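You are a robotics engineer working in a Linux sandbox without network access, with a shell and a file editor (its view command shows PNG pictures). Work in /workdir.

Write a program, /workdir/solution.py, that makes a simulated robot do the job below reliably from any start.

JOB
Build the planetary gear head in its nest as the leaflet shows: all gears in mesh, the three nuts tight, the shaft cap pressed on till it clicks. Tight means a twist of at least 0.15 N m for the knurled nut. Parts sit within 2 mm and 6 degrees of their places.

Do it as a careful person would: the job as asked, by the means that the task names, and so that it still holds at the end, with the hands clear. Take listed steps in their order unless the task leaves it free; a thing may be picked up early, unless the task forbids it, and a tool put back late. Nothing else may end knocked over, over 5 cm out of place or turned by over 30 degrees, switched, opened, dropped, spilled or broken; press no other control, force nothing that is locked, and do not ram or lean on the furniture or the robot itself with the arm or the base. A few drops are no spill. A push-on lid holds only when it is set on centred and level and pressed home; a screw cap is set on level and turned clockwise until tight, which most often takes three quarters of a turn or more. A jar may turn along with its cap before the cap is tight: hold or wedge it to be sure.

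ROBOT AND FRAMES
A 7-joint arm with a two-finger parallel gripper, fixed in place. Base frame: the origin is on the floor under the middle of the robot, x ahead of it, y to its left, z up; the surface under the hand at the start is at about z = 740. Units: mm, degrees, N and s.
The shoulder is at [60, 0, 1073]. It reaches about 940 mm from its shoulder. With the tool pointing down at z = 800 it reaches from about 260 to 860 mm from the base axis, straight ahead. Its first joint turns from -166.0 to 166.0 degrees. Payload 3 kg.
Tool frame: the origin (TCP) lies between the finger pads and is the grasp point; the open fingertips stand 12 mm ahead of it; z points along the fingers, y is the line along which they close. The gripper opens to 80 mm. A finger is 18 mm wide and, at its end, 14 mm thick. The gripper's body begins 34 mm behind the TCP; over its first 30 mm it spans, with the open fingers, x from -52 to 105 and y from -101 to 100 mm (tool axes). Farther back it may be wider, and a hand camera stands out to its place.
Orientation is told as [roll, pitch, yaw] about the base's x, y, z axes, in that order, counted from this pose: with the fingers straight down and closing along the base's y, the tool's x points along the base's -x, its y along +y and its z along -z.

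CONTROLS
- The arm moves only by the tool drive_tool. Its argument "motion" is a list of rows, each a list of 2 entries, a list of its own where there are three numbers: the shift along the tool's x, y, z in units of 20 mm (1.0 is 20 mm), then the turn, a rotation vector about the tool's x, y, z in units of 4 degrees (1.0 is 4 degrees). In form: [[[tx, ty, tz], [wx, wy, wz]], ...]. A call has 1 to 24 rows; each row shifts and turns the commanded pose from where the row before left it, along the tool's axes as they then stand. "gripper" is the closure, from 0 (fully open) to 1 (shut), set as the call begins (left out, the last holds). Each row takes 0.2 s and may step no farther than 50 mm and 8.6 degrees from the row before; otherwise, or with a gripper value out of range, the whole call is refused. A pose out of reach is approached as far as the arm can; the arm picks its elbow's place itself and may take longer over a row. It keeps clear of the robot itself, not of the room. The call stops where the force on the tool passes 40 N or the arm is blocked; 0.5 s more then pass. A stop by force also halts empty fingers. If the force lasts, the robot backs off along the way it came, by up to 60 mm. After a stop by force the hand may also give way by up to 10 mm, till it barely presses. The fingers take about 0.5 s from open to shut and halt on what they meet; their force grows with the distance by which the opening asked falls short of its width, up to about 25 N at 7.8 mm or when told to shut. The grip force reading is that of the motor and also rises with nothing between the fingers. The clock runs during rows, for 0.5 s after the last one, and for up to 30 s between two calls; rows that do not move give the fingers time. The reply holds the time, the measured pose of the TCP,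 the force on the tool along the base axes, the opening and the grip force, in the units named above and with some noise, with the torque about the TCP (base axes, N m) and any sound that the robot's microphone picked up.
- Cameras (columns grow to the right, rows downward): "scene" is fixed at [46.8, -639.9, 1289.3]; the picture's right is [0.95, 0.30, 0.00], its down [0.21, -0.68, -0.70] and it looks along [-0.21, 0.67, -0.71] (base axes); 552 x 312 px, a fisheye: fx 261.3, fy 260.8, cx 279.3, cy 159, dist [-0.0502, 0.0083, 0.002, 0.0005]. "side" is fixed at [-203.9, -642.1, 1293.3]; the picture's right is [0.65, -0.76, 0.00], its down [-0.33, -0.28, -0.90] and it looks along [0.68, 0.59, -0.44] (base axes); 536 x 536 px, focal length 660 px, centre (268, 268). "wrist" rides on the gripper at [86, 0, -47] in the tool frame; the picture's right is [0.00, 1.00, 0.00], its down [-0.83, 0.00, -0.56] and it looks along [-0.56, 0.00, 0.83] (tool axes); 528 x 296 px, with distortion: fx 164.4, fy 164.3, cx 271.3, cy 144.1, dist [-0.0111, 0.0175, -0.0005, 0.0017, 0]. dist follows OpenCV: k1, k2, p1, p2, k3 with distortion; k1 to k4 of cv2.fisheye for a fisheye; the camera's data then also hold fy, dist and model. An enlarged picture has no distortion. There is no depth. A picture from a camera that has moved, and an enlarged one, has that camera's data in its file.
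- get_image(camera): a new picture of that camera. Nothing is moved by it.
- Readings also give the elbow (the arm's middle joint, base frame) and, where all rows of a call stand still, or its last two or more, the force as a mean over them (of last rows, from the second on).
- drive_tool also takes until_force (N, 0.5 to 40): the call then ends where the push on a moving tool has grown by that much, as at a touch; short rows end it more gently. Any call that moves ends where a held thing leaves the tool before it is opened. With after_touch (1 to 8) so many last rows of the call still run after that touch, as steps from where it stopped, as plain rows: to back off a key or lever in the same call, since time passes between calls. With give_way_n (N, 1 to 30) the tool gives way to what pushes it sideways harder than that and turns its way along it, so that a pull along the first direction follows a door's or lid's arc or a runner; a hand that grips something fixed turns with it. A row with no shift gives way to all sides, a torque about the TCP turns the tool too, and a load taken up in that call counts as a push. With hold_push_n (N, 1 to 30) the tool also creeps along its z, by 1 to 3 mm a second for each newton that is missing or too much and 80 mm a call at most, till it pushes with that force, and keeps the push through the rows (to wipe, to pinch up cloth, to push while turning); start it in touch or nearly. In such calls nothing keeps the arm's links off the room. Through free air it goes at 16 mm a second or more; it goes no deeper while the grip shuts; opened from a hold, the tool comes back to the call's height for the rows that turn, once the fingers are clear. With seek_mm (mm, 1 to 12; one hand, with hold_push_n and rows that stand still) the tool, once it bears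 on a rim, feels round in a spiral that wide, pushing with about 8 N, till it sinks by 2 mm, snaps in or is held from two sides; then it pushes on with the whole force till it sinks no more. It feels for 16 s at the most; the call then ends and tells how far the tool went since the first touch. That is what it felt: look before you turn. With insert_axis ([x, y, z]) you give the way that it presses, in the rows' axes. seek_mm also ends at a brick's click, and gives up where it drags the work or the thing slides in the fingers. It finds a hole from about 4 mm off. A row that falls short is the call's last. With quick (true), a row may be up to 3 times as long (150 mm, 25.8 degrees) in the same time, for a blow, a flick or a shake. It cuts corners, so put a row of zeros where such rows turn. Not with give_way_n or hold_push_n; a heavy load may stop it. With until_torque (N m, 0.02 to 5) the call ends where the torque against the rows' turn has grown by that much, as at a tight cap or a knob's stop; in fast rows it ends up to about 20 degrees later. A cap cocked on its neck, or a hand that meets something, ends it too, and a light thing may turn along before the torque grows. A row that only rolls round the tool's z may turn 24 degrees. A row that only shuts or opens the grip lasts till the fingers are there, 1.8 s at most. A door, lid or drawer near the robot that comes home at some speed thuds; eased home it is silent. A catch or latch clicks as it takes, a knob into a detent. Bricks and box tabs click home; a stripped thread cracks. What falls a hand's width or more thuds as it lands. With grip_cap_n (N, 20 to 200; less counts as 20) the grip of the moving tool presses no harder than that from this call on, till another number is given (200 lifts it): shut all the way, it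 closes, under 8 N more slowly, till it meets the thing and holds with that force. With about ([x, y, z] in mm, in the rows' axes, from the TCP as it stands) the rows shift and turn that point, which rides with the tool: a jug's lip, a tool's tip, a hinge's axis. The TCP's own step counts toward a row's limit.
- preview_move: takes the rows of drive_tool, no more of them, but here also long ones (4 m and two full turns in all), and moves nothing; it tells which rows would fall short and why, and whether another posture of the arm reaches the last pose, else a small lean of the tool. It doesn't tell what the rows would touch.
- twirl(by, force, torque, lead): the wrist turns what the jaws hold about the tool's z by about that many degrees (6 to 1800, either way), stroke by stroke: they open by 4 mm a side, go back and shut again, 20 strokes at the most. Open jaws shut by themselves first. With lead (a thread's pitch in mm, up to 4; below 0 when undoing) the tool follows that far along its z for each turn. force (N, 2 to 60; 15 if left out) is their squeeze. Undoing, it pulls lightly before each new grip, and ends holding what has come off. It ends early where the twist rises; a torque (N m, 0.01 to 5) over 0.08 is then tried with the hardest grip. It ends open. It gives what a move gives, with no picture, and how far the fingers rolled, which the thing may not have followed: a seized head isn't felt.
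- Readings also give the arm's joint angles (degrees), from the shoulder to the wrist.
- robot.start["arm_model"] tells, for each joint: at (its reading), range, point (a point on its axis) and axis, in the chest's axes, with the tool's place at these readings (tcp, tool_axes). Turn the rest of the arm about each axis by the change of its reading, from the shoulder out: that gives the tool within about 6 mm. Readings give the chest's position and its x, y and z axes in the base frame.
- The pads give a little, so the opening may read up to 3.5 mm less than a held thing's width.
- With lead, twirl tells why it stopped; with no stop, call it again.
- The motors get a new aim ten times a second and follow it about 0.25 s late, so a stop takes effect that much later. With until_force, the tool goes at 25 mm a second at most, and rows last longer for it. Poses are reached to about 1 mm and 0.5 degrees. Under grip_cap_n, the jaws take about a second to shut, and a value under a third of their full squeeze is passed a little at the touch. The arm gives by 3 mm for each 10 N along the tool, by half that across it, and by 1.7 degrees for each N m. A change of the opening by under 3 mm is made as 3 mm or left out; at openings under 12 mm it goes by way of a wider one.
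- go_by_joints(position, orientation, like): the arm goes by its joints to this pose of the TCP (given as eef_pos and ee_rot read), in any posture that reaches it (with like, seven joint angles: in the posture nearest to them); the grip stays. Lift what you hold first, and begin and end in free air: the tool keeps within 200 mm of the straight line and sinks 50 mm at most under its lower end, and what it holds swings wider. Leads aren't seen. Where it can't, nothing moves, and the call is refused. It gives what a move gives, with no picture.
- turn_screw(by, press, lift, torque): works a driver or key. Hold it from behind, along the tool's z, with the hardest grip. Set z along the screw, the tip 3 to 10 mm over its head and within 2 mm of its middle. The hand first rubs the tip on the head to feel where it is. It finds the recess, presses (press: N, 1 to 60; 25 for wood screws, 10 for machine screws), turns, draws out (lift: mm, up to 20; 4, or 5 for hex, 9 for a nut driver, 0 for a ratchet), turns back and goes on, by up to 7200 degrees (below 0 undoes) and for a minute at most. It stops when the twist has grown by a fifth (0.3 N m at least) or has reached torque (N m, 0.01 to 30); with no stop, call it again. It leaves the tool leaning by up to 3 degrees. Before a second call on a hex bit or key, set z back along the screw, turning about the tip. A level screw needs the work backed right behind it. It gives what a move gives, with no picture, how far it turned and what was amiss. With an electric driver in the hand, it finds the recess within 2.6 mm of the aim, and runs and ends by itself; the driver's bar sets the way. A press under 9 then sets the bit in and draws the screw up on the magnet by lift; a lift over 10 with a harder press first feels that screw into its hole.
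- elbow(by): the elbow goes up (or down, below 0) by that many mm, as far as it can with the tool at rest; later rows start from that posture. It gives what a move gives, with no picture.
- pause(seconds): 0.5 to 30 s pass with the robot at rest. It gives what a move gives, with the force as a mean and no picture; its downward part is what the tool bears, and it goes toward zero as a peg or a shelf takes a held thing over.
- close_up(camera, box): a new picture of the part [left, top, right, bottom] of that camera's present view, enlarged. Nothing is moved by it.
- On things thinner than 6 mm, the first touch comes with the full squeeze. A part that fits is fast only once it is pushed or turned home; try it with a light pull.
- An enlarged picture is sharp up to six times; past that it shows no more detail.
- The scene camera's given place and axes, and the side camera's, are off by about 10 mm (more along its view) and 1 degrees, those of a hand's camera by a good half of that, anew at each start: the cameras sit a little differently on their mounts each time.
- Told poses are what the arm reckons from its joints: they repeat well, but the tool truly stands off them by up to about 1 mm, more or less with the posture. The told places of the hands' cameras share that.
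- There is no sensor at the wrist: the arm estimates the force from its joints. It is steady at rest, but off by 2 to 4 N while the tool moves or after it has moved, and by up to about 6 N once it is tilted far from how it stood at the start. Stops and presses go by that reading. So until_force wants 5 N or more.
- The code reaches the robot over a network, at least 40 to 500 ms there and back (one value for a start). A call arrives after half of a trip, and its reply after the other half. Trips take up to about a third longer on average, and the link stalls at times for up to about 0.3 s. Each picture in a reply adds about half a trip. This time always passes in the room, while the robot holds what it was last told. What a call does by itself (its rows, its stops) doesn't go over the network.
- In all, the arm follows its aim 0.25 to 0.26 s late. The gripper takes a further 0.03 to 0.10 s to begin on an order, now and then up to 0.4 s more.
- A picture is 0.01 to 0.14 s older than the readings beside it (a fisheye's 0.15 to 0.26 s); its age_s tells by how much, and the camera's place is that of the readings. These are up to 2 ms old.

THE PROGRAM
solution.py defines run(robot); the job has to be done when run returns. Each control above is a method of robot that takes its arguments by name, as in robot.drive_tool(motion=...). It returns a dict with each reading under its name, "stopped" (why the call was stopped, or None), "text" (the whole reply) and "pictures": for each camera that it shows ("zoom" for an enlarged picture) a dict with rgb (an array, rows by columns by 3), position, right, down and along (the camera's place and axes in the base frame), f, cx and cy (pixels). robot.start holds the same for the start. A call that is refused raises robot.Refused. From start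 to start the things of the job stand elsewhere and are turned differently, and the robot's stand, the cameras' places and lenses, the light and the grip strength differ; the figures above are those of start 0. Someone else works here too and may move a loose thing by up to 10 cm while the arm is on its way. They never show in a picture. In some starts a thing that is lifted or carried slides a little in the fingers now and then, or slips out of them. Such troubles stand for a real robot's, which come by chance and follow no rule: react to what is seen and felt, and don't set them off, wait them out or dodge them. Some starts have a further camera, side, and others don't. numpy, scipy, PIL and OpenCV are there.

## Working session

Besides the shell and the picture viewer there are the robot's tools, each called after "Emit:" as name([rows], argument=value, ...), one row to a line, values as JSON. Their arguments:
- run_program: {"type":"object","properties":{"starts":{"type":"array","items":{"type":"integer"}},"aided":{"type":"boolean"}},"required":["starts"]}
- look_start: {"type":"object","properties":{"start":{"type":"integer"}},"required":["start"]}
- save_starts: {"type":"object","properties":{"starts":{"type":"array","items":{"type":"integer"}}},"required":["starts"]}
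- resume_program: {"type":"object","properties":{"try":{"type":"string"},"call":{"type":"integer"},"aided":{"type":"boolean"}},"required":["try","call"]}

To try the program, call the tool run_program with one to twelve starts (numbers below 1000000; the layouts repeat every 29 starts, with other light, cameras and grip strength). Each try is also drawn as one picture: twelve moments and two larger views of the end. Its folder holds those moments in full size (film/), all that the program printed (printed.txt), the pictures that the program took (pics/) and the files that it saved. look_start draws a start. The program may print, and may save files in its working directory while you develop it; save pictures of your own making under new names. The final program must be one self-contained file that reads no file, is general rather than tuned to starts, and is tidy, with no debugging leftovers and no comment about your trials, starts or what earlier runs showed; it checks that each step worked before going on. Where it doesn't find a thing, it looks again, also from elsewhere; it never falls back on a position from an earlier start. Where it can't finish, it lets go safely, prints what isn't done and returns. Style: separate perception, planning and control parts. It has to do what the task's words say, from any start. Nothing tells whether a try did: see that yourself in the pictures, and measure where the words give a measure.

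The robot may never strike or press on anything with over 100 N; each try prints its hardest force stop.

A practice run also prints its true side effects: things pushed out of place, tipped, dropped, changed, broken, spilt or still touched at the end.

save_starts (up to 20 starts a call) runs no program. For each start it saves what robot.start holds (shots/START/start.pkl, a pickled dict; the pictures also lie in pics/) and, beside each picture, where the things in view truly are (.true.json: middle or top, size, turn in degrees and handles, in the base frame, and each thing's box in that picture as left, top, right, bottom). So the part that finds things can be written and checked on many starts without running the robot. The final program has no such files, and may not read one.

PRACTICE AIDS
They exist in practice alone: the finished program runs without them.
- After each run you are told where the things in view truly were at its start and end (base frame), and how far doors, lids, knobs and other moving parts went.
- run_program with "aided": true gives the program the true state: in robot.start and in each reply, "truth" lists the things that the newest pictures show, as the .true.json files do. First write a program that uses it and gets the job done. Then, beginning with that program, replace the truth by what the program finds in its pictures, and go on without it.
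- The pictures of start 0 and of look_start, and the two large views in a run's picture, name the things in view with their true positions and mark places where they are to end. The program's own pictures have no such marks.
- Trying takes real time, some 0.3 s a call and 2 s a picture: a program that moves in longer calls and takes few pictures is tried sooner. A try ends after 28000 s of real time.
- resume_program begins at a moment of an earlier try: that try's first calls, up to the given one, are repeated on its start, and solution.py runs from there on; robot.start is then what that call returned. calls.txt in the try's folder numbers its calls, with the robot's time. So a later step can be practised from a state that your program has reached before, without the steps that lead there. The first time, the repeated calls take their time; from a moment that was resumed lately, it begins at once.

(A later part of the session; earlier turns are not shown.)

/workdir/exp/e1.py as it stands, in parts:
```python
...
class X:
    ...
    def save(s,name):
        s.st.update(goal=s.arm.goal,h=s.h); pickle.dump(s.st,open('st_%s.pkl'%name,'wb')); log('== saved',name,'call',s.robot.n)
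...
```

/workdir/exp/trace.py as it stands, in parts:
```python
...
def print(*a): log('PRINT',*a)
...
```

```bash
cd /workdir; cat tools/lg.sh tools/sm.sh; cat runs/038_start91/out.txt | head -60; ls runs/038_start91
```

```text
#!/bin/bash
# lg.sh RUN START 'from regex' nlines [all]
f=$(printf "/workdir/runs/%03d_start%s/out.txt" $1 $2)
if [ -n "$5" ]; then cat $f; else grep -v '^    \.' $f; fi | grep -v -E '^  shot' | sed -E 's/stopped in row ([0-9]+): the force on the tool changed by as much as was asked.*/TOUCH r\1/; s/ J3=-?[0-9] / /; s/ tilt 0.0//; s/\(the readings.*//' | grep -A$(( $4 - 1 )) -m1 -E "$3" | cut -c1-190
#!/bin/bash
for d in $(ls -d $(printf "/workdir/runs/%03d_*" $1) | sort -V); do echo "## ${d##*/}: $(grep -c '^==== STEP' $d/out.txt) steps; $(grep '^END' $d/out.txt)"; grep -E '^(PRINT|====|Trace|[A-Za-z]*Error)|passed its limit' $d/out.txt | awk '/^====/{s=$3" "$4" "$5; next} /passed its limit/{match($0,/limit at [0-9]+/); print "   ["s"] "$1" "substr($0,RSTART,RLENGTH); next} {sub(/^PRINT /,""); sub(/; trying again/,""); print "   ["s"] "substr($0,1,110)}' | uniq -c | sed 's/^ *1 //'; done
   #2 go_by n0 position orientation like t2 [438.5 130.4 1080.3] [0.0 0.2 19.0] F[-2 1 0] w80.1 g0 J3=2 J7=-1 
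    .3 drive n3  t3 [438.3 130.3 1080.3] [0.0 0.1 18.8] F[-2 1 0] w80.1 g0 J3=2 J7=-1 
    .4 drive n2  t4 [438.3 130.3 1080.3] [0.0 0.1 18.8] F[-2 1 0] w80.1 g0 J3=2 J7=-1 
    .7 drive n24  t13 [391.8 224.3 1099.9] [-6.3 1.3 173.9] F[-1 -1 0] w80.1 g0 J3=-17 J7=-135 
    .8 drive n11  t16 [358.9 267.4 1099.6] [0.2 10.3 -104.9] F[-1 -1 0] w80.1 g0 J3=-30 J7=-201 
   #9 elbow n0 by=200 t17 [358.7 267.5 1099.6] [0.2 10.2 -105.0] F[0 -1 0] w80.1 g0 J3=-25 J7=-204 out of reach, approached as far as the arm can: row 1
    .10 drive n2  t18 [359.1 267.0 1099.7] [-0.1 9.8 -105.1] F[-1 -1 0] w80.1 g0 J3=-26 J7=-204 
  leaflet ('[221.03 -40.73 0.00] yaw -29.9 tilt 0.0', np.float64(403.0))
    .13 drive n24  t25 [414.7 458.9 1099.7] [-0.6 -1.6 93.7] F[-2 -1 0] w80.1 g0 J3=-5 J7=-42 
    .14 drive n6  t27 [418.7 516.0 1099.6] [0.0 0.3 49.5] F[-2 1 2] w80.1 g0 J3=-5 J7=5 
    .15 drive n19  t32 [418.8 516.2 923.4] [0.1 0.3 49.7] F[-2 0 2] w80.1 g0 J3=-6 J7=3 
    .17 drive n9  t35 [445.9 347.0 933.3] [0.1 0.2 49.8] F[-2 2 1] w80.1 g0 J3=-10 J7=-9 
    .18 drive n4  t36 [446.1 347.5 903.1] [0.1 0.3 49.7] F[-2 0 2] w80.1 g0 J3=-9 J7=-10 
    .20 drive n6  t39 [416.0 419.4 932.8] [0.0 0.3 49.6] F[-2 0 0] w80.1 g0 J3=-9 J7=-2 
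    .21 drive n7  t41 [415.6 419.4 873.4] [0.1 0.3 49.7] F[-2 1 0] w80.1 g0 J3=-8 J7=-3 
  cal [ -4.34 -12.42   7.65  -1.88   0.49   1.57] [395.00 391.85 740.00] yaw -104.0 tilt 0.0 ['0.43', '0.44', '0.13', '0.26'] [[0.1, -0.1, 1.5], [-0.1, -0.1, 0.2], [-0.8, 0.7, -0.1], [-0.2, -0.2, -0.7]]
PRINT Stopped: the nest does not look as it should. Not built in: output flange, bearing, output carrier, tall ring gear, steel planet gear, steel planet gear, steel planet gear, stage carrier, short ring gear, nylon planet gear, nylon planet gear, nylon planet gear, input pinion, input flange, knurled nut, knurled nut, knurled nut, bearing, shaft cap.
    .23 drive n19  t47 [318.7 305.3 1078.4] [0.0 0.0 49.7] F[-3 1 2] w80.1 g0 J3=-8 J7=3 
    .24 drive n2  t48 [318.8 305.4 1078.8] [0.0 0.1 49.7] F[-3 1 2] w80.1 g0 J3=-8 J7=3 
END real 39 cpu 3
calls.txt
film
film.png
out.txt
pics
printed.txt
rec.pkl
solution.py
```

```bash
cd /workdir; cat src/25_find.py
```

```text
# ======================================================================================
# Perception: finding the nest, the leaflet and the parts on the green mat
# ======================================================================================

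def plan_grid(frame, xs, ys):
    """A grid of points in a frame's level plane; rows run along its x."""
    x, y = np.meshgrid(xs, ys, indexing="ij")
    return transform(frame, np.dstack([x, y, np.zeros_like(x)]))


def from_above(view, mask, grid):
    """A mask of the picture, laid onto the grid."""
    return (view.sample(mask.astype(np.float32), view.project(grid)) > 0.5) & view.shows(grid)


def is_blue(tints):
    return (tints[..., 1] - tints[..., 0] > 0.6) & (tints[..., 1] > 0.1)


def spot_nest(view, table):
    """The place where a disc of the nest's size is bluest, if it is mostly blue."""
    steps = np.arange(-700.0, 700.0, 4.0)
    grid = plan_grid(upright([*view.eye[:2], table + NEST_TOP]), steps, steps)
    disc = cv2.getStructuringElement(cv2.MORPH_ELLIPSE, (29, 29)).astype(np.float32)
    share = cv2.filter2D(from_above(view, is_blue(view.tints), grid).astype(np.float32), -1, disc / disc.sum())
    if share.max() < 0.62:
        return None
    return grid[np.unravel_index(share.argmax(), share.shape)] - NEST_TOP * UP


def fit_nest(view, spot):
    guesses = [upright(spot, yaw) for yaw in range(0, 360, 5)]
    nest = search(NEST, guesses, view, shift_grid(26, 1.5), 1.3)[0][1]
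    nest = refine(NEST, nest, [view], [5, 5, 8, 1, 1, 3], reaches=(3, 2, 1.5, 1, 0.7))
    return upright(nest[:3, 3], yaw_of(nest)) if agreement(NEST, nest, [view]) > 0.25 else None


def mat_colour(view, nest):
    """The mat's colour, taken from a ring round the nest."""
    distance = np.linalg.norm(view.ground(view.pixels(), nest[2, 3]) - nest[:3, 3], axis=-1)
    return np.median(view.tints[(distance > 100) & (distance < 190)], axis=0)


def off_mat(view, mat, sheen=0.0):
    """How surely each pixel shows something else than the mat, from 0 to 1."""
    red, blue, _ = np.moveaxis(view.tints - mat, 2, 0)
    return np.clip(np.maximum(red - 0.13 - 0.7 * sheen, blue - 0.22) / 0.14, 0, 1).astype(np.float32)


def find_leaflet(view, mat, nest):
    """The leaflet's stand, from the near edge of the large pale patch behind the nest."""
    step = 2.0
    xs, ys = np.arange(110, 480, step), np.arange(-420, 420, step)
    patch = from_above(view, off_mat(view, mat) > 0.5, plan_grid(nest, xs, ys))
    patch = cv2.morphologyEx(ndimage.binary_fill_holes(patch).astype(np.uint8), cv2.MORPH_OPEN, np.ones((9, 9)))
    seen = patch.any(0)
    starts = patch[1:] > patch[:-1]
    edge = np.array([(xs[row + 1], ys[column]) for row, column in np.argwhere(starts & seen)]).reshape(-1, 2)
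    best = np.zeros(len(edge), bool)
    for angle in np.arange(-30, 30.1, 0.5):
        along = edge @ direction(angle)[:2]
        counts, bins = np.histogram(along, np.arange(0, 700, 2.0))
        near = np.abs(along - bins[ndimage.uniform_filter1d(counts, 3).argmax()] - 1) < 3.5
        best = near if near.sum() > best.sum() else best
    if best.sum() * step < 200:
        return None
    slope, offset = np.polyfit(edge[best, 1], edge[best, 0], 1)
    foot = nest @ upright([offset, 0, 0], -np.degrees(np.arctan(slope)))
    ys = np.arange(-450, 450, step)
    strip = from_above(view, off_mat(view, mat) > 0.5, plan_grid(foot, np.arange(6.0, 15.0), ys)).mean(0) > 0.5
    runs, _ = ndimage.label(strip)
    ends = ys[runs == np.bincount(runs[strip]).argmax()][[0, -1]]
    return foot @ upright([0, ends.mean(), 0]), (ends[1] - ends[0]) / 2


def paint(mask, thing, project):
    """Draws the outline of a thing, filled, into a mask."""
    def fill(points, value):
        cv2.fillConvexPoly(mask, cv2.convexHull(np.round(points * 8).astype(np.int32)), value, shift=3)

    for (*_, bore, radius), ends in zip(thing.shape.solids, thing.circles()):
        pixels = np.clip(project(ends), -2000, 3000)
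        fill(pixels.reshape(-1, 2), 1)
        if bore > 20:
            middles = pixels.mean(1, keepdims=True)
            holes = (middles + (pixels - middles) * bore / radius).astype(np.float32)
            area, hole = cv2.intersectConvexConvex(*holes)
            if area > 0:
                fill(hole.reshape(-1, 2), 0)
    return mask


def silhouette(view, things, margin=0.0):
    """Where the things are in the picture, widened by so many mm."""
    covered = np.zeros(view.rgb.shape[:2], bool)
    for thing in things:
        if (thing.middle - view.eye) @ view.camera[:3, 2] > thing.shape.radius:
            mask = paint(np.zeros(covered.shape, np.uint8), thing, view.project)
            if mask.any():
                width = margin * view.scale_at(thing.middle) + (1.5 if margin else 0)
                covered |= cv2.distanceTransform(1 - mask, cv2.DIST_L2, 3) <= width
    return covered


def nest_pixels(view, mat, nest):
    """The pixels that show the nest itself: its blue disc and its dark plate."""
    corners = (PLATE_HALF + 3) * np.sqrt(2) * direction(np.arange(45, 360, 90))
    plate = np.zeros(view.rgb.shape[:2], np.uint8)
    pixels = view.project(transform(nest, np.concatenate([corners, corners + PLATE_TOP * UP])))
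    cv2.fillConvexPoly(plate, cv2.convexHull(np.round(np.clip(pixels, -2000, 3000)).astype(np.int32)), 1)
    within = silhouette(view, [Thing(NEST, nest)], 3.0) | plate.astype(bool)
    blue = ndimage.binary_dilation(is_blue(view.tints), iterations=2)
    on_mat = off_mat(view, mat) < 0.2
    dark = view.tints[..., 2] < (np.median(view.tints[on_mat][:, 2]) if on_mat.any() else mat[2]) - 0.05
    return within & (blue | dark & (view.tints[..., 1] - mat[1] > -0.2))


def sheen_of(view, mat, table):
    """How much paler than elsewhere the mat is about each pixel, where it mirrors a lamp."""
    shrink = min(1.0, 0.1 / view.scale_at(view.ground(view.pixels().mean((0, 1)), table)))
    paler = cv2.resize(view.tints[..., 0] - mat[0], None, fx=shrink, fy=shrink, interpolation=cv2.INTER_AREA)
    paler = np.clip(ndimage.grey_opening(paler, size=11), 0, 0.18).astype(np.float32)
    return cv2.resize(paler, view.rgb.shape[1::-1], interpolation=cv2.INTER_LINEAR)


def unexplained(view, mat, bench, things):
    """For each pixel, from 0 to 1, how surely it shows something that is neither mat nor nest; and
    which pixels tell nothing, since the fingers, the leaflet, the wall or these things are there."""
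    ground = view.ground(view.pixels(), bench.table)
    hidden = view.behind_fingers(ground, 2.5) | silhouette(view, [t for t in things if t.shape is not NEST], 3.0)
    for block in bench.blocks:
        hidden |= block.hides(ground, view.eye, 6.0)
    return off_mat(view, mat, sheen_of(view, mat, bench.table)) * ~nest_pixels(view, mat, bench.nest), hidden


def vanished(view, mat, bench):
    """The loose things whose places are in plain view and show only the mat."""
    strange, hidden = unexplained(view, mat, bench, bench.fixed)
    gone = []
    for thing in bench.loose:
        if view.shows(thing.hull()).all() and unit(view.eye - thing.middle)[2] > 0.65:
            within = silhouette(view, [thing])
            if within.any() and np.mean(hidden[within]) < 0.1 and np.mean(strange[within]) < 0.12:
                gone.append(thing)
    return gone


def new_patches(view, mat, bench, widest_angle):
    """The patches of a part's size that nothing known explains, as points on the table; the largest first."""
    strange, hidden = unexplained(view, mat, bench, bench.fixed + bench.loose)
    labels, _ = ndimage.label(ndimage.binary_closing((strange > 0.5) & ~hidden, np.ones((3, 3))), np.ones((3, 3)))
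    patches = []
    for index, box in enumerate(ndimage.find_objects(labels)):
        pixels = np.argwhere(labels[box] == index + 1)[:, ::-1] + [box[1].start, box[0].start]
        points = view.ground(pixels.astype(float), bench.table)
        middle = points.mean(0)
        cell = np.cross(*(view.ground(pixels.mean(0) + np.eye(2), bench.table)
                          - view.ground(pixels.mean(0), bench.table)))
        area = len(pixels) * abs(cell[2])
        angle = np.degrees(np.arccos(unit(view.eye - middle)[2]))
        whole = view.contains(pixels).all() and np.ptp(points, axis=0).max() < 330
        if whole and area > 90 and angle < widest_angle and bench.spans(middle):
            patches.append((area, points))
    return [points for _, points in sorted(patches, key=lambda patch: -patch[0])]
```

```bash
cd /workdir; ls runs/038_start91/pics; cat src/20_view.py
```

```text
000_scene.json
000_scene.png
000_side.json
000_side.png
000_wrist.json
000_wrist.png
001_wrist.json
001_wrist.png
005_wrist.json
005_wrist.png
006_zoom.json
006_zoom.png
014_wrist.json
014_wrist.png
015_zoom.json
015_zoom.png
021_zoom.json
021_zoom.png
024_zoom.json
024_zoom.png
028_zoom.json
028_zoom.png

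# ======================================================================================
# Perception: pictures, and the fitting of shapes to their edges
# ======================================================================================

FINGERTIP, FULL_OPENING = 12.0, 80.0
CAMERA_ON_TOOL = np.array([86.0, 0.0, -47.0])
CAMERA_AXES = np.array([[0, 1, 0], [-0.83, 0, -0.56], [-0.56, 0, 0.83]]).T


def hand_boxes(opening):
    """The hand as boxes in the tool frame: x, y and z ranges."""
    inner = opening / 2
    fingers = [((-9.5, 9.5), (inner, inner + 14), (-10, FINGERTIP)),
               ((-10.5, 10.5), (inner + 7, inner + 20), (-20, -8)),
               ((-11, 11), (inner + 10, inner + 27), (-34, -18))]
    mirrored = [(x, (-y[1], -y[0]), z) for x, y, z in fingers]
    return fingers + mirrored + [((-19, 19), (-102, 102), (-50, -34)),
                                 ((-24, 24), (-104, 104), (-75, -50)),
                                 ((-32, 32), (-104, 104), (-130, -75)),
                                 ((-53, -24), (-22, 22), (-110, -56)),
                                 ((66, 108), (-17, 17), (-80, -34)),
                                 ((24, 90), (-8, 8), (-115, -62))]


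class View:
    """A picture of the wrist camera. `mount` corrects the told camera: a shift and a turn."""

    def __init__(self, picture, tool, opening, mount):
        self.rgb = picture["rgb"]
        self.tool, self.opening = tool, opening
        self.focal = np.array([picture["f"], picture.get("fy", picture["f"])])
        self.centre = np.array([picture["cx"], picture["cy"]]) - 0.5
        self.lens = picture.get("dist")
        left, _, right = np.linalg.svd(np.array([picture[k] for k in ("right", "down", "along")]).T)
        self.told = pose(picture["position"], left @ right)
        self.tone = cv2.GaussianBlur(np.sqrt(self.rgb.astype(np.float32) * 255 + 1000), (0, 0), 0.8)
        self.set_mount(mount)

    def set_mount(self, mount):
        self.camera = self.told @ pose(mount[:3], rotation(mount[3:]))
        self.eye = self.camera[:3, 3]

    @cached_property
    def tints(self):
        """For each pixel, on a log scale: red over green, blue over green, and green."""
        logs = np.log(cv2.GaussianBlur(self.rgb.astype(np.float32), (0, 0), 0.7) + 8)
        return np.dstack([logs[..., 0] - logs[..., 1], logs[..., 2] - logs[..., 1], logs[..., 1]])

    @cached_property
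    def slopes(self):
        """For each pixel, how clearly an edge passes through it and how that edge runs."""
        along_x, along_y = (cv2.Sobel(self.tone, cv2.CV_32F, *order, scale=1 / 8) for order in ((1, 0), (0, 1)))
        xx, yy, xy = (along_x ** 2).sum(2), (along_y ** 2).sum(2), (along_x * along_y).sum(2)
        return np.dstack([xx - yy, 2 * xy]) / (xx + yy + 30.0)[..., None]

    def project(self, points):
        local = (points - self.eye) @ self.camera[:3, :3]
        flat = local[..., :2] / np.maximum(local[..., 2:], 1.0)
        return self.centre + self.focal * (flat if self.lens is None else flat * self.stretch(flat))

    def stretch(self, flat):
        square = np.minimum((flat ** 2).sum(-1, keepdims=True), 4.0)
        return 1 + self.lens[0] * square + self.lens[1] * square ** 2

    def ground(self, pixels, height):
        """Where the rays through the pixels meet a level plane."""
        flat = seen = (pixels - self.centre) / self.focal
        for _ in range(0 if self.lens is None else 5):
            flat = seen / self.stretch(flat)
        rays = np.concatenate([flat, np.ones_like(flat[..., :1])], -1) @ self.camera[:3, :3].T
        return self.eye + rays * (height - self.eye[2]) / np.minimum(rays[..., 2:], -0.05)

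    def pixels(self):
        height, width = self.rgb.shape[:2]
        return np.dstack(np.meshgrid(np.arange(width), np.arange(height))).astype(float)

    def scale_at(self, point):
        """Pixels per mm at that point."""
        return self.focal[0] / np.linalg.norm(point - self.eye)

    def contains(self, pixels, margin=1):
        height, width = self.rgb.shape[:2]
        return np.all((pixels >= margin) & (pixels <= np.array([width, height]) - 1 - margin), -1)

    def sample(self, image, pixels):
        grid = pixels.reshape(-1, pixels.shape[-2], 2).astype(np.float32)
        values = cv2.remap(image, grid, None, cv2.INTER_LINEAR, borderMode=cv2.BORDER_REPLICATE)
        return values.reshape(pixels.shape[:-1] + image.shape[2:])

    def behind_fingers(self, points, margin=0.6):
        to_tool = inverse(self.tool)
        eye = transform(to_tool, self.eye)
        ray = transform(to_tool, points) - eye
        ray = np.where(np.abs(ray) < 1e-6, 1e-6, ray)
        hidden = np.zeros(points.shape[:-1], bool)
        for box in hand_boxes(self.opening)[:7]:
            low, high = np.array(box).T + [[-margin], [margin]]
            first, second = (low - eye) / ray, (high - eye) / ray
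            enters, leaves = np.minimum(first, second).max(-1), np.maximum(first, second).min(-1)
            hidden |= (enters < leaves) & (enters < 1) & (leaves > 0)
        return hidden

    def shows(self, points):
        return self.contains(self.project(points)) & ~self.behind_fingers(points)


RAY_STEPS = np.concatenate([np.arange(0.4, 4, 0.4), np.arange(4, 20, 1.2), np.arange(20, 110, 3.0)])


def behind_solids(solids, points, eye, slack=0.35):
    """Which points the solids hide from the eye; all in the solids' frame."""
    rays = points[:, None] + unit(eye - points)[:, None] * RAY_STEPS[:, None]
    hidden = np.zeros(len(points), bool)
    for x, y, bottom, top, bore, radius in solids:
        out = np.hypot(rays[..., 0] - x, rays[..., 1] - y)
        inside = (rays[..., 2] > bottom + slack) & (rays[..., 2] < top - slack) & (out < radius - slack)
        hidden |= (inside & (out > bore + slack if bore else True)).any(1)
    return hidden


def outline(shape, frame, view, blockers=()):
    """Points on the edges of the shape that the view can see, and the edges' directions there."""
    eye = transform(inverse(frame), view.eye)
    points, tangents = [], []
    for x, y, z, radius in shape.rims:
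        count = int(np.clip(8 + 3.2 * radius, 14, 96))
        angles = (np.arange(count) + 0.5) * 360 / count
        points.append([x, y, z] + radius * direction(angles))
        tangents.append(direction(angles + 90))
    for x, y, bottom, top, radius in shape.shafts:
        towards = np.array([eye[0] - x, eye[1] - y])
        if np.linalg.norm(towards) > 1.3 * radius:
            spread = np.degrees(np.arccos(radius / np.linalg.norm(towards)))
            for side in (-1, 1):
                foot = [x, y, 0] + radius * direction(bearing_of(towards) + side * spread)
                heights = np.linspace(bottom, top, int(np.clip((top - bottom) / 1.2, 2, 16)))
                points.append(foot + heights[:, None] * UP)
                tangents.append(np.tile(UP, (len(heights), 1)))
    points, tangents = np.concatenate(points), np.concatenate(tangents)
    world = transform(frame, points)
    keep = view.shows(world) & ~behind_solids(shape.solids, points, eye)
    for other in blockers:
        to_other = inverse(other.frame)
        keep &= ~behind_solids(other.shape.solids, transform(to_other, world), transform(to_other, view.eye))
    return points[keep], tangents[keep]


def edge_normals(view, frame, points, tangents):
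    """Where the points lie in the picture, and the directions across their edges."""
    pixels = view.project(transform(frame, points))
    along = unit(view.project(transform(frame, points + 0.1 * tangents)) - pixels)
    return pixels, along[..., ::-1] * [1, -1]


def find_edges(view, pixels, normals, reach):
    """The offset along each normal of the best edge within reach, and that edge's strength."""
    steps = np.arange(-reach - 1.5, reach + 1.51, 0.5)
    profile = view.sample(view.tone, pixels[:, None] + steps[:, None] * normals[:, None])
    slope, steps = np.linalg.norm(profile[:, 2:] - profile[:, :-2], axis=-1), steps[1:-1]
    before, middle, after = slope[:, :-2], slope[:, 1:-1], slope[:, 2:]
    peaks = (middle >= before) & (middle > after)
    merit = np.sqrt(middle) * peaks * np.exp(-0.5 * (steps[1:-1] / reach) ** 2)
    best = (np.arange(len(pixels)), merit.argmax(1))
    curve = np.minimum(before[best] - 2 * middle[best] + after[best], -1e-6)
    offset = steps[1:-1][best[1]] + 0.25 * (before[best] - after[best]) / curve
    found = merit[best] > 0
    return np.where(found, offset, 0), middle[best] * found


def edge_weight(strength):
    return np.clip((strength - 2.0) / 8.0, 0, 1)


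def search(shape, guesses, view, shifts, blur_mm, blockers=()):
    """Tries every guessed pose at every shift. Gives (score, pose) for each guess, best first."""
    edges = cv2.GaussianBlur(view.slopes, (0, 0), max(0.6, blur_mm * view.scale_at(guesses[0][:3, 3])))
    results = []
    for guess in guesses:
        points, tangents = outline(shape, guess, view, blockers)
        if len(points) < 12:
            continue
        normals = edge_normals(view, guess, points, tangents)[1]
        wanted = np.stack([normals[:, 0] ** 2 - normals[:, 1] ** 2, 2 * normals.prod(1)], -1)
        pixels = view.project(transform(guess, points) + shifts[:, None])
        scores = ((view.sample(edges, pixels) * wanted).sum(-1) * view.contains(pixels)).mean(1)
        results.append((float(scores.max()), shifted(guess, shifts[scores.argmax()])))
    return sorted(results, key=lambda result: -result[0])


def shift_grid(reach, step, first=(1, 0, 0), second=(0, 1, 0)):
    steps = np.arange(-round(reach / step), round(reach / step) + 1) * step
    a, b = (grid.ravel() for grid in np.meshgrid(steps, steps))
    keep = np.hypot(a, b) <= reach + step / 2
    return a[keep, None] * np.array(first, float) + b[keep, None] * np.array(second, float)


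def match_edges(shape, frame, view, reach_mm, blockers=()):
    """Pairs the shape's visible edge points with edges of the picture."""
    points, tangents = outline(shape, frame, view, blockers)
    if not len(points):
        return points, np.zeros((0, 2)), np.zeros((0, 2)), np.zeros(0)
    pixels, normals = edge_normals(view, frame, points, tangents)
    offset, strength = find_edges(view, pixels, normals, max(1.2, reach_mm * view.scale_at(frame[:3, 3])))
    return points, pixels + offset[:, None] * normals, normals, edge_weight(strength)


def edge_errors(frame, view, match):
    points, targets, normals, _ = match
    return ((view.project(transform(frame, points)) - targets) * normals).sum(1)


def agreement(shape, frame, views, blockers=()):
    """The share of the shape's visible edge points that lie on an edge of the pictures."""
    hits = []
    for view in views:
        match = match_edges(shape, frame, view, 0.3, blockers)
        allowed = max(0.8, 0.22 * view.scale_at(frame[:3, 3]))
        hits.append(match[3] * (np.abs(edge_errors(frame, view, match)) < allowed))
    hits = np.concatenate(hits)
    return float(hits.sum() / max(len(hits), 25))


def refine(shape, frame, views, freedom, axes=np.eye(3), blockers=(), reaches=(1.2, 0.7, 0.4, 0.3, 0.3)):
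    """Moves a pose onto the edges in the views. `freedom` tells how far it is expected to be off:
    three shifts and three turns along `axes`, about the middle of the shape's top."""
    freedom = np.maximum(np.asarray(freedom, float), 1e-6)
    pivot = pose(transform(frame, [0, 0, shape.height]), axes)
    rest = inverse(pivot) @ frame

    def moved(change):
        return pivot @ pose(change[:3], rotation(change[3:])) @ rest

    change = np.zeros(6)
    for reach in reaches:
        matches = [match_edges(shape, moved(change), view, reach, blockers) for view in views]
        weight = np.concatenate([match[3] for match in matches])
        scale = np.concatenate([np.full(len(match[3]), view.scale_at(pivot[:3, 3]))
                                for view, match in zip(views, matches)])
        spread = np.maximum(0.35 * reach, 0.4 / scale)

        def errors(change):
            frame = moved(change)
            return np.concatenate([edge_errors(frame, *pair) for pair in zip(views, matches)]) / scale

        now = errors(change)
        slopes = np.stack([(errors(change + 0.01 * step) - now) / 0.01 for step in np.eye(6)], 1)
        step = np.zeros(6)
        for _ in range(6):
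            trust = weight / (1 + ((now + slopes @ step) / spread) ** 2) / 0.5 ** 2
            step = -np.linalg.solve(slopes.T * trust @ slopes + np.diag(freedom ** -2),
                                    slopes.T @ (trust * now) + change / freedom ** 2)
        change = change + step
    return moved(change)


def calibrate(views, nest, mount):
    """Finds the camera's true mount and the nest's place together, from views of the nest.
    The nest's height is taken as given."""
    def nest_at(values):
        return upright([values[6], values[7], nest[2, 3]], values[8])

    values = np.concatenate([mount, nest[:2, 3], [yaw_of(nest)]])
    spread = 3.0
    for round_ in range(5):
        matches = []
        for view in views:
            view.set_mount(values[:6])
            seen = nest_at(values)
            if round_ < 2:
                seen = search(NEST, [seen], view, shift_grid(14 if round_ == 0 else 4, 1.0), 0.8)[0][1]
                seen = refine(NEST, seen, [view], [3, 3, 6, 1, 1, 2], reaches=(2.5, 2, 1.5, 1, 0.7))
            matches.append(match_edges(NEST, seen, view, 0.8 if round_ < 3 else 0.5))

        def errors(values):
            parts = [values[:3] / 20, values[3:6] / 2]
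            for view, match in zip(views, matches):
                view.set_mount(values[:6])
                parts.append(edge_errors(nest_at(values), view, match) * match[3])
            return np.concatenate(parts)

        values = least_squares(errors, values, loss="soft_l1", f_scale=spread, max_nfev=12).x
        spread = max(0.3, spread / 3)
    for view in views:
        view.set_mount(values[:6])
    return values[:6], nest_at(values)
```

```bash
cd /workdir; python3 -c "
from PIL import Image
import glob
fs=sorted(glob.glob('runs/038_start91/pics/*.png'))
print(fs)
ims=[Image.open(f).convert('RGB').resize((528,296)) for f in fs if 'side' not in f and 'scene' not in f]
n=len(ims); W=Image.new('RGB',(528*3,296*((n+2)//3)))
for i,im in enumerate(ims): W.paste(im,((i%3)*528,(i//3)*296))
W.save('view/a.png')
"
```

```text
['runs/038_start91/pics/000_scene.png', 'runs/038_start91/pics/000_side.png', 'runs/038_start91/pics/000_wrist.png', 'runs/038_start91/pics/001_wrist.png', 'runs/038_start91/pics/005_wrist.png', 'runs/038_start91/pics/006_zoom.png', 'runs/038_start91/pics/014_wrist.png', 'runs/038_start91/pics/015_zoom.png', 'runs/038_start91/pics/021_zoom.png', 'runs/038_start91/pics/024_zoom.png', 'runs/038_start91/pics/028_zoom.png']
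```

View /workdir/view/a.png

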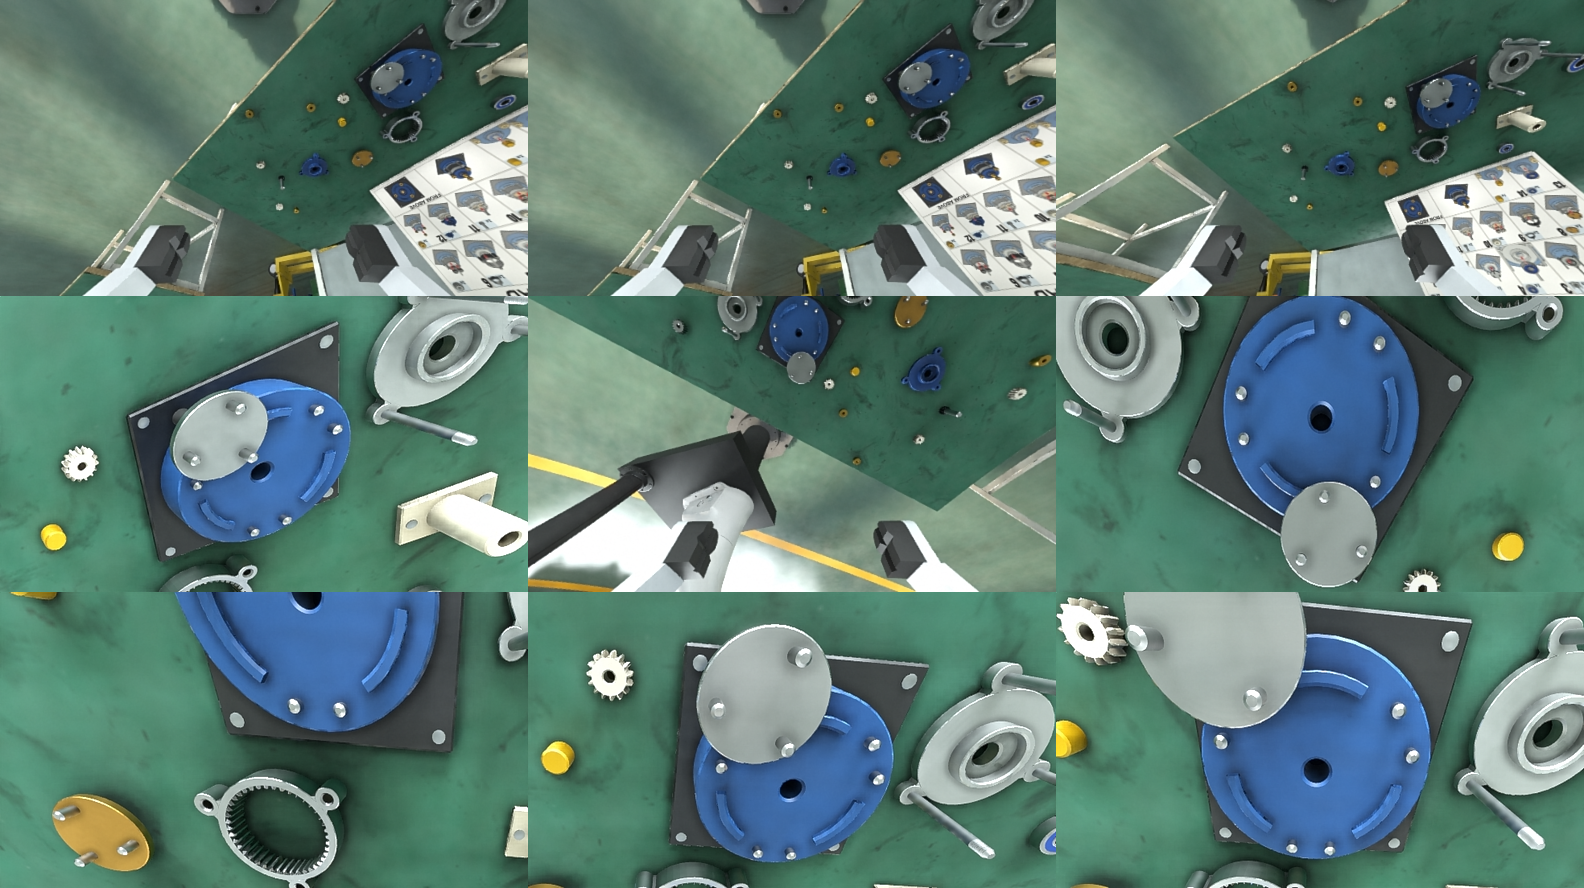

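```bash
cd /workdir; bash tools/lg.sh 38 95 '==== STEP output carrier' 70
```

```text
==== STEP output carrier/0 call 145 real 625
  plan (None, False) None
> look_closely output carrier [328.28 555.56 745.02] yaw -173.2 tilt 63.7 61.60
  identify look_closely [353.67 540.39] -> None
> survey fn [350.77 537.81 759.15] (320.00)
  patches 1
  identify scan [359.14 537.13] -> None
  patches 0
  patches 0
  patches 1
  identify scan [373.32 545.95] -> None
  patches 0
  patches 0
  patches 1
  identify scan [345.58 535.26] -> input pinion [319.05 567.84 752.17] yaw -46.4 tilt 96.9
  patches 0
  patches 0
   #185 elbow n0 by=200 t469 [437.4 66.7 985.5] [-0.3 19.9 89.8] F[0 1 0] w80.0 g0 J3=-28 J7=-50 out of reach, approached as far as the arm can: row 1
  patches 0
> survey fn None
   #189 elbow n0 by=200 t476 [579.7 227.9 986.6] [0.3 20.0 64.1] F[-1 0 -1] w80.0 g0 J3=-26 J7=-37 out of reach, approached as far as the arm can: row 1
  patches 0
  patches 1
  identify scan [380.34 523.64] -> None
  patches 0
  patches 0
  patches 0
  patches 1
  identify scan [369.25 551.04] -> None
  patches 0
  patches 1
  identify scan [383.92 502.26] -> None
  patches 0
  patches 0
  patches 1
  identify scan [373.45 505.7 ] -> None
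  patches 1
  identify scan [363.91 538.78] -> None
  patches 1
  identify scan [373.16 546.85] -> None
  patches 0
  patches 0
  patches 0
  patches 0
  patches 0
  patches 0
  patches 0
  patches 0
  patches 0
  patches 0
  patches 0
  patches 0
  patches 2
  identify scan [346.74 535.2 ] -> output carrier [327.70 555.76 745.21] yaw -172.3 tilt 64.1
  identify scan [319.19 307.27] -> None
  plan (None, False) None
> look_closely output carrier [327.70 555.76 745.21] yaw -172.3 tilt 64.1 61.65
  identify look_closely [353.46 540.69] -> None
> survey fn [350.29 537.98 759.15] (320.00)
  patches 1
  identify scan [359.32 536.87] -> None
  patches 0
  patches 0
  patches 1
  identify scan [372.68 547.82] -> output carrier [329.31 558.23 744.25] yaw -172.8 tilt 63.1
  plan (None, False) None
> look_closely output carrier [329.31 558.23 744.25] yaw -172.8 tilt 63.1 61.70
  identify look_closely [352.65 540.82] -> None
> survey fn [349.93 538.55 758.69] (320.00)
  patches 1
```

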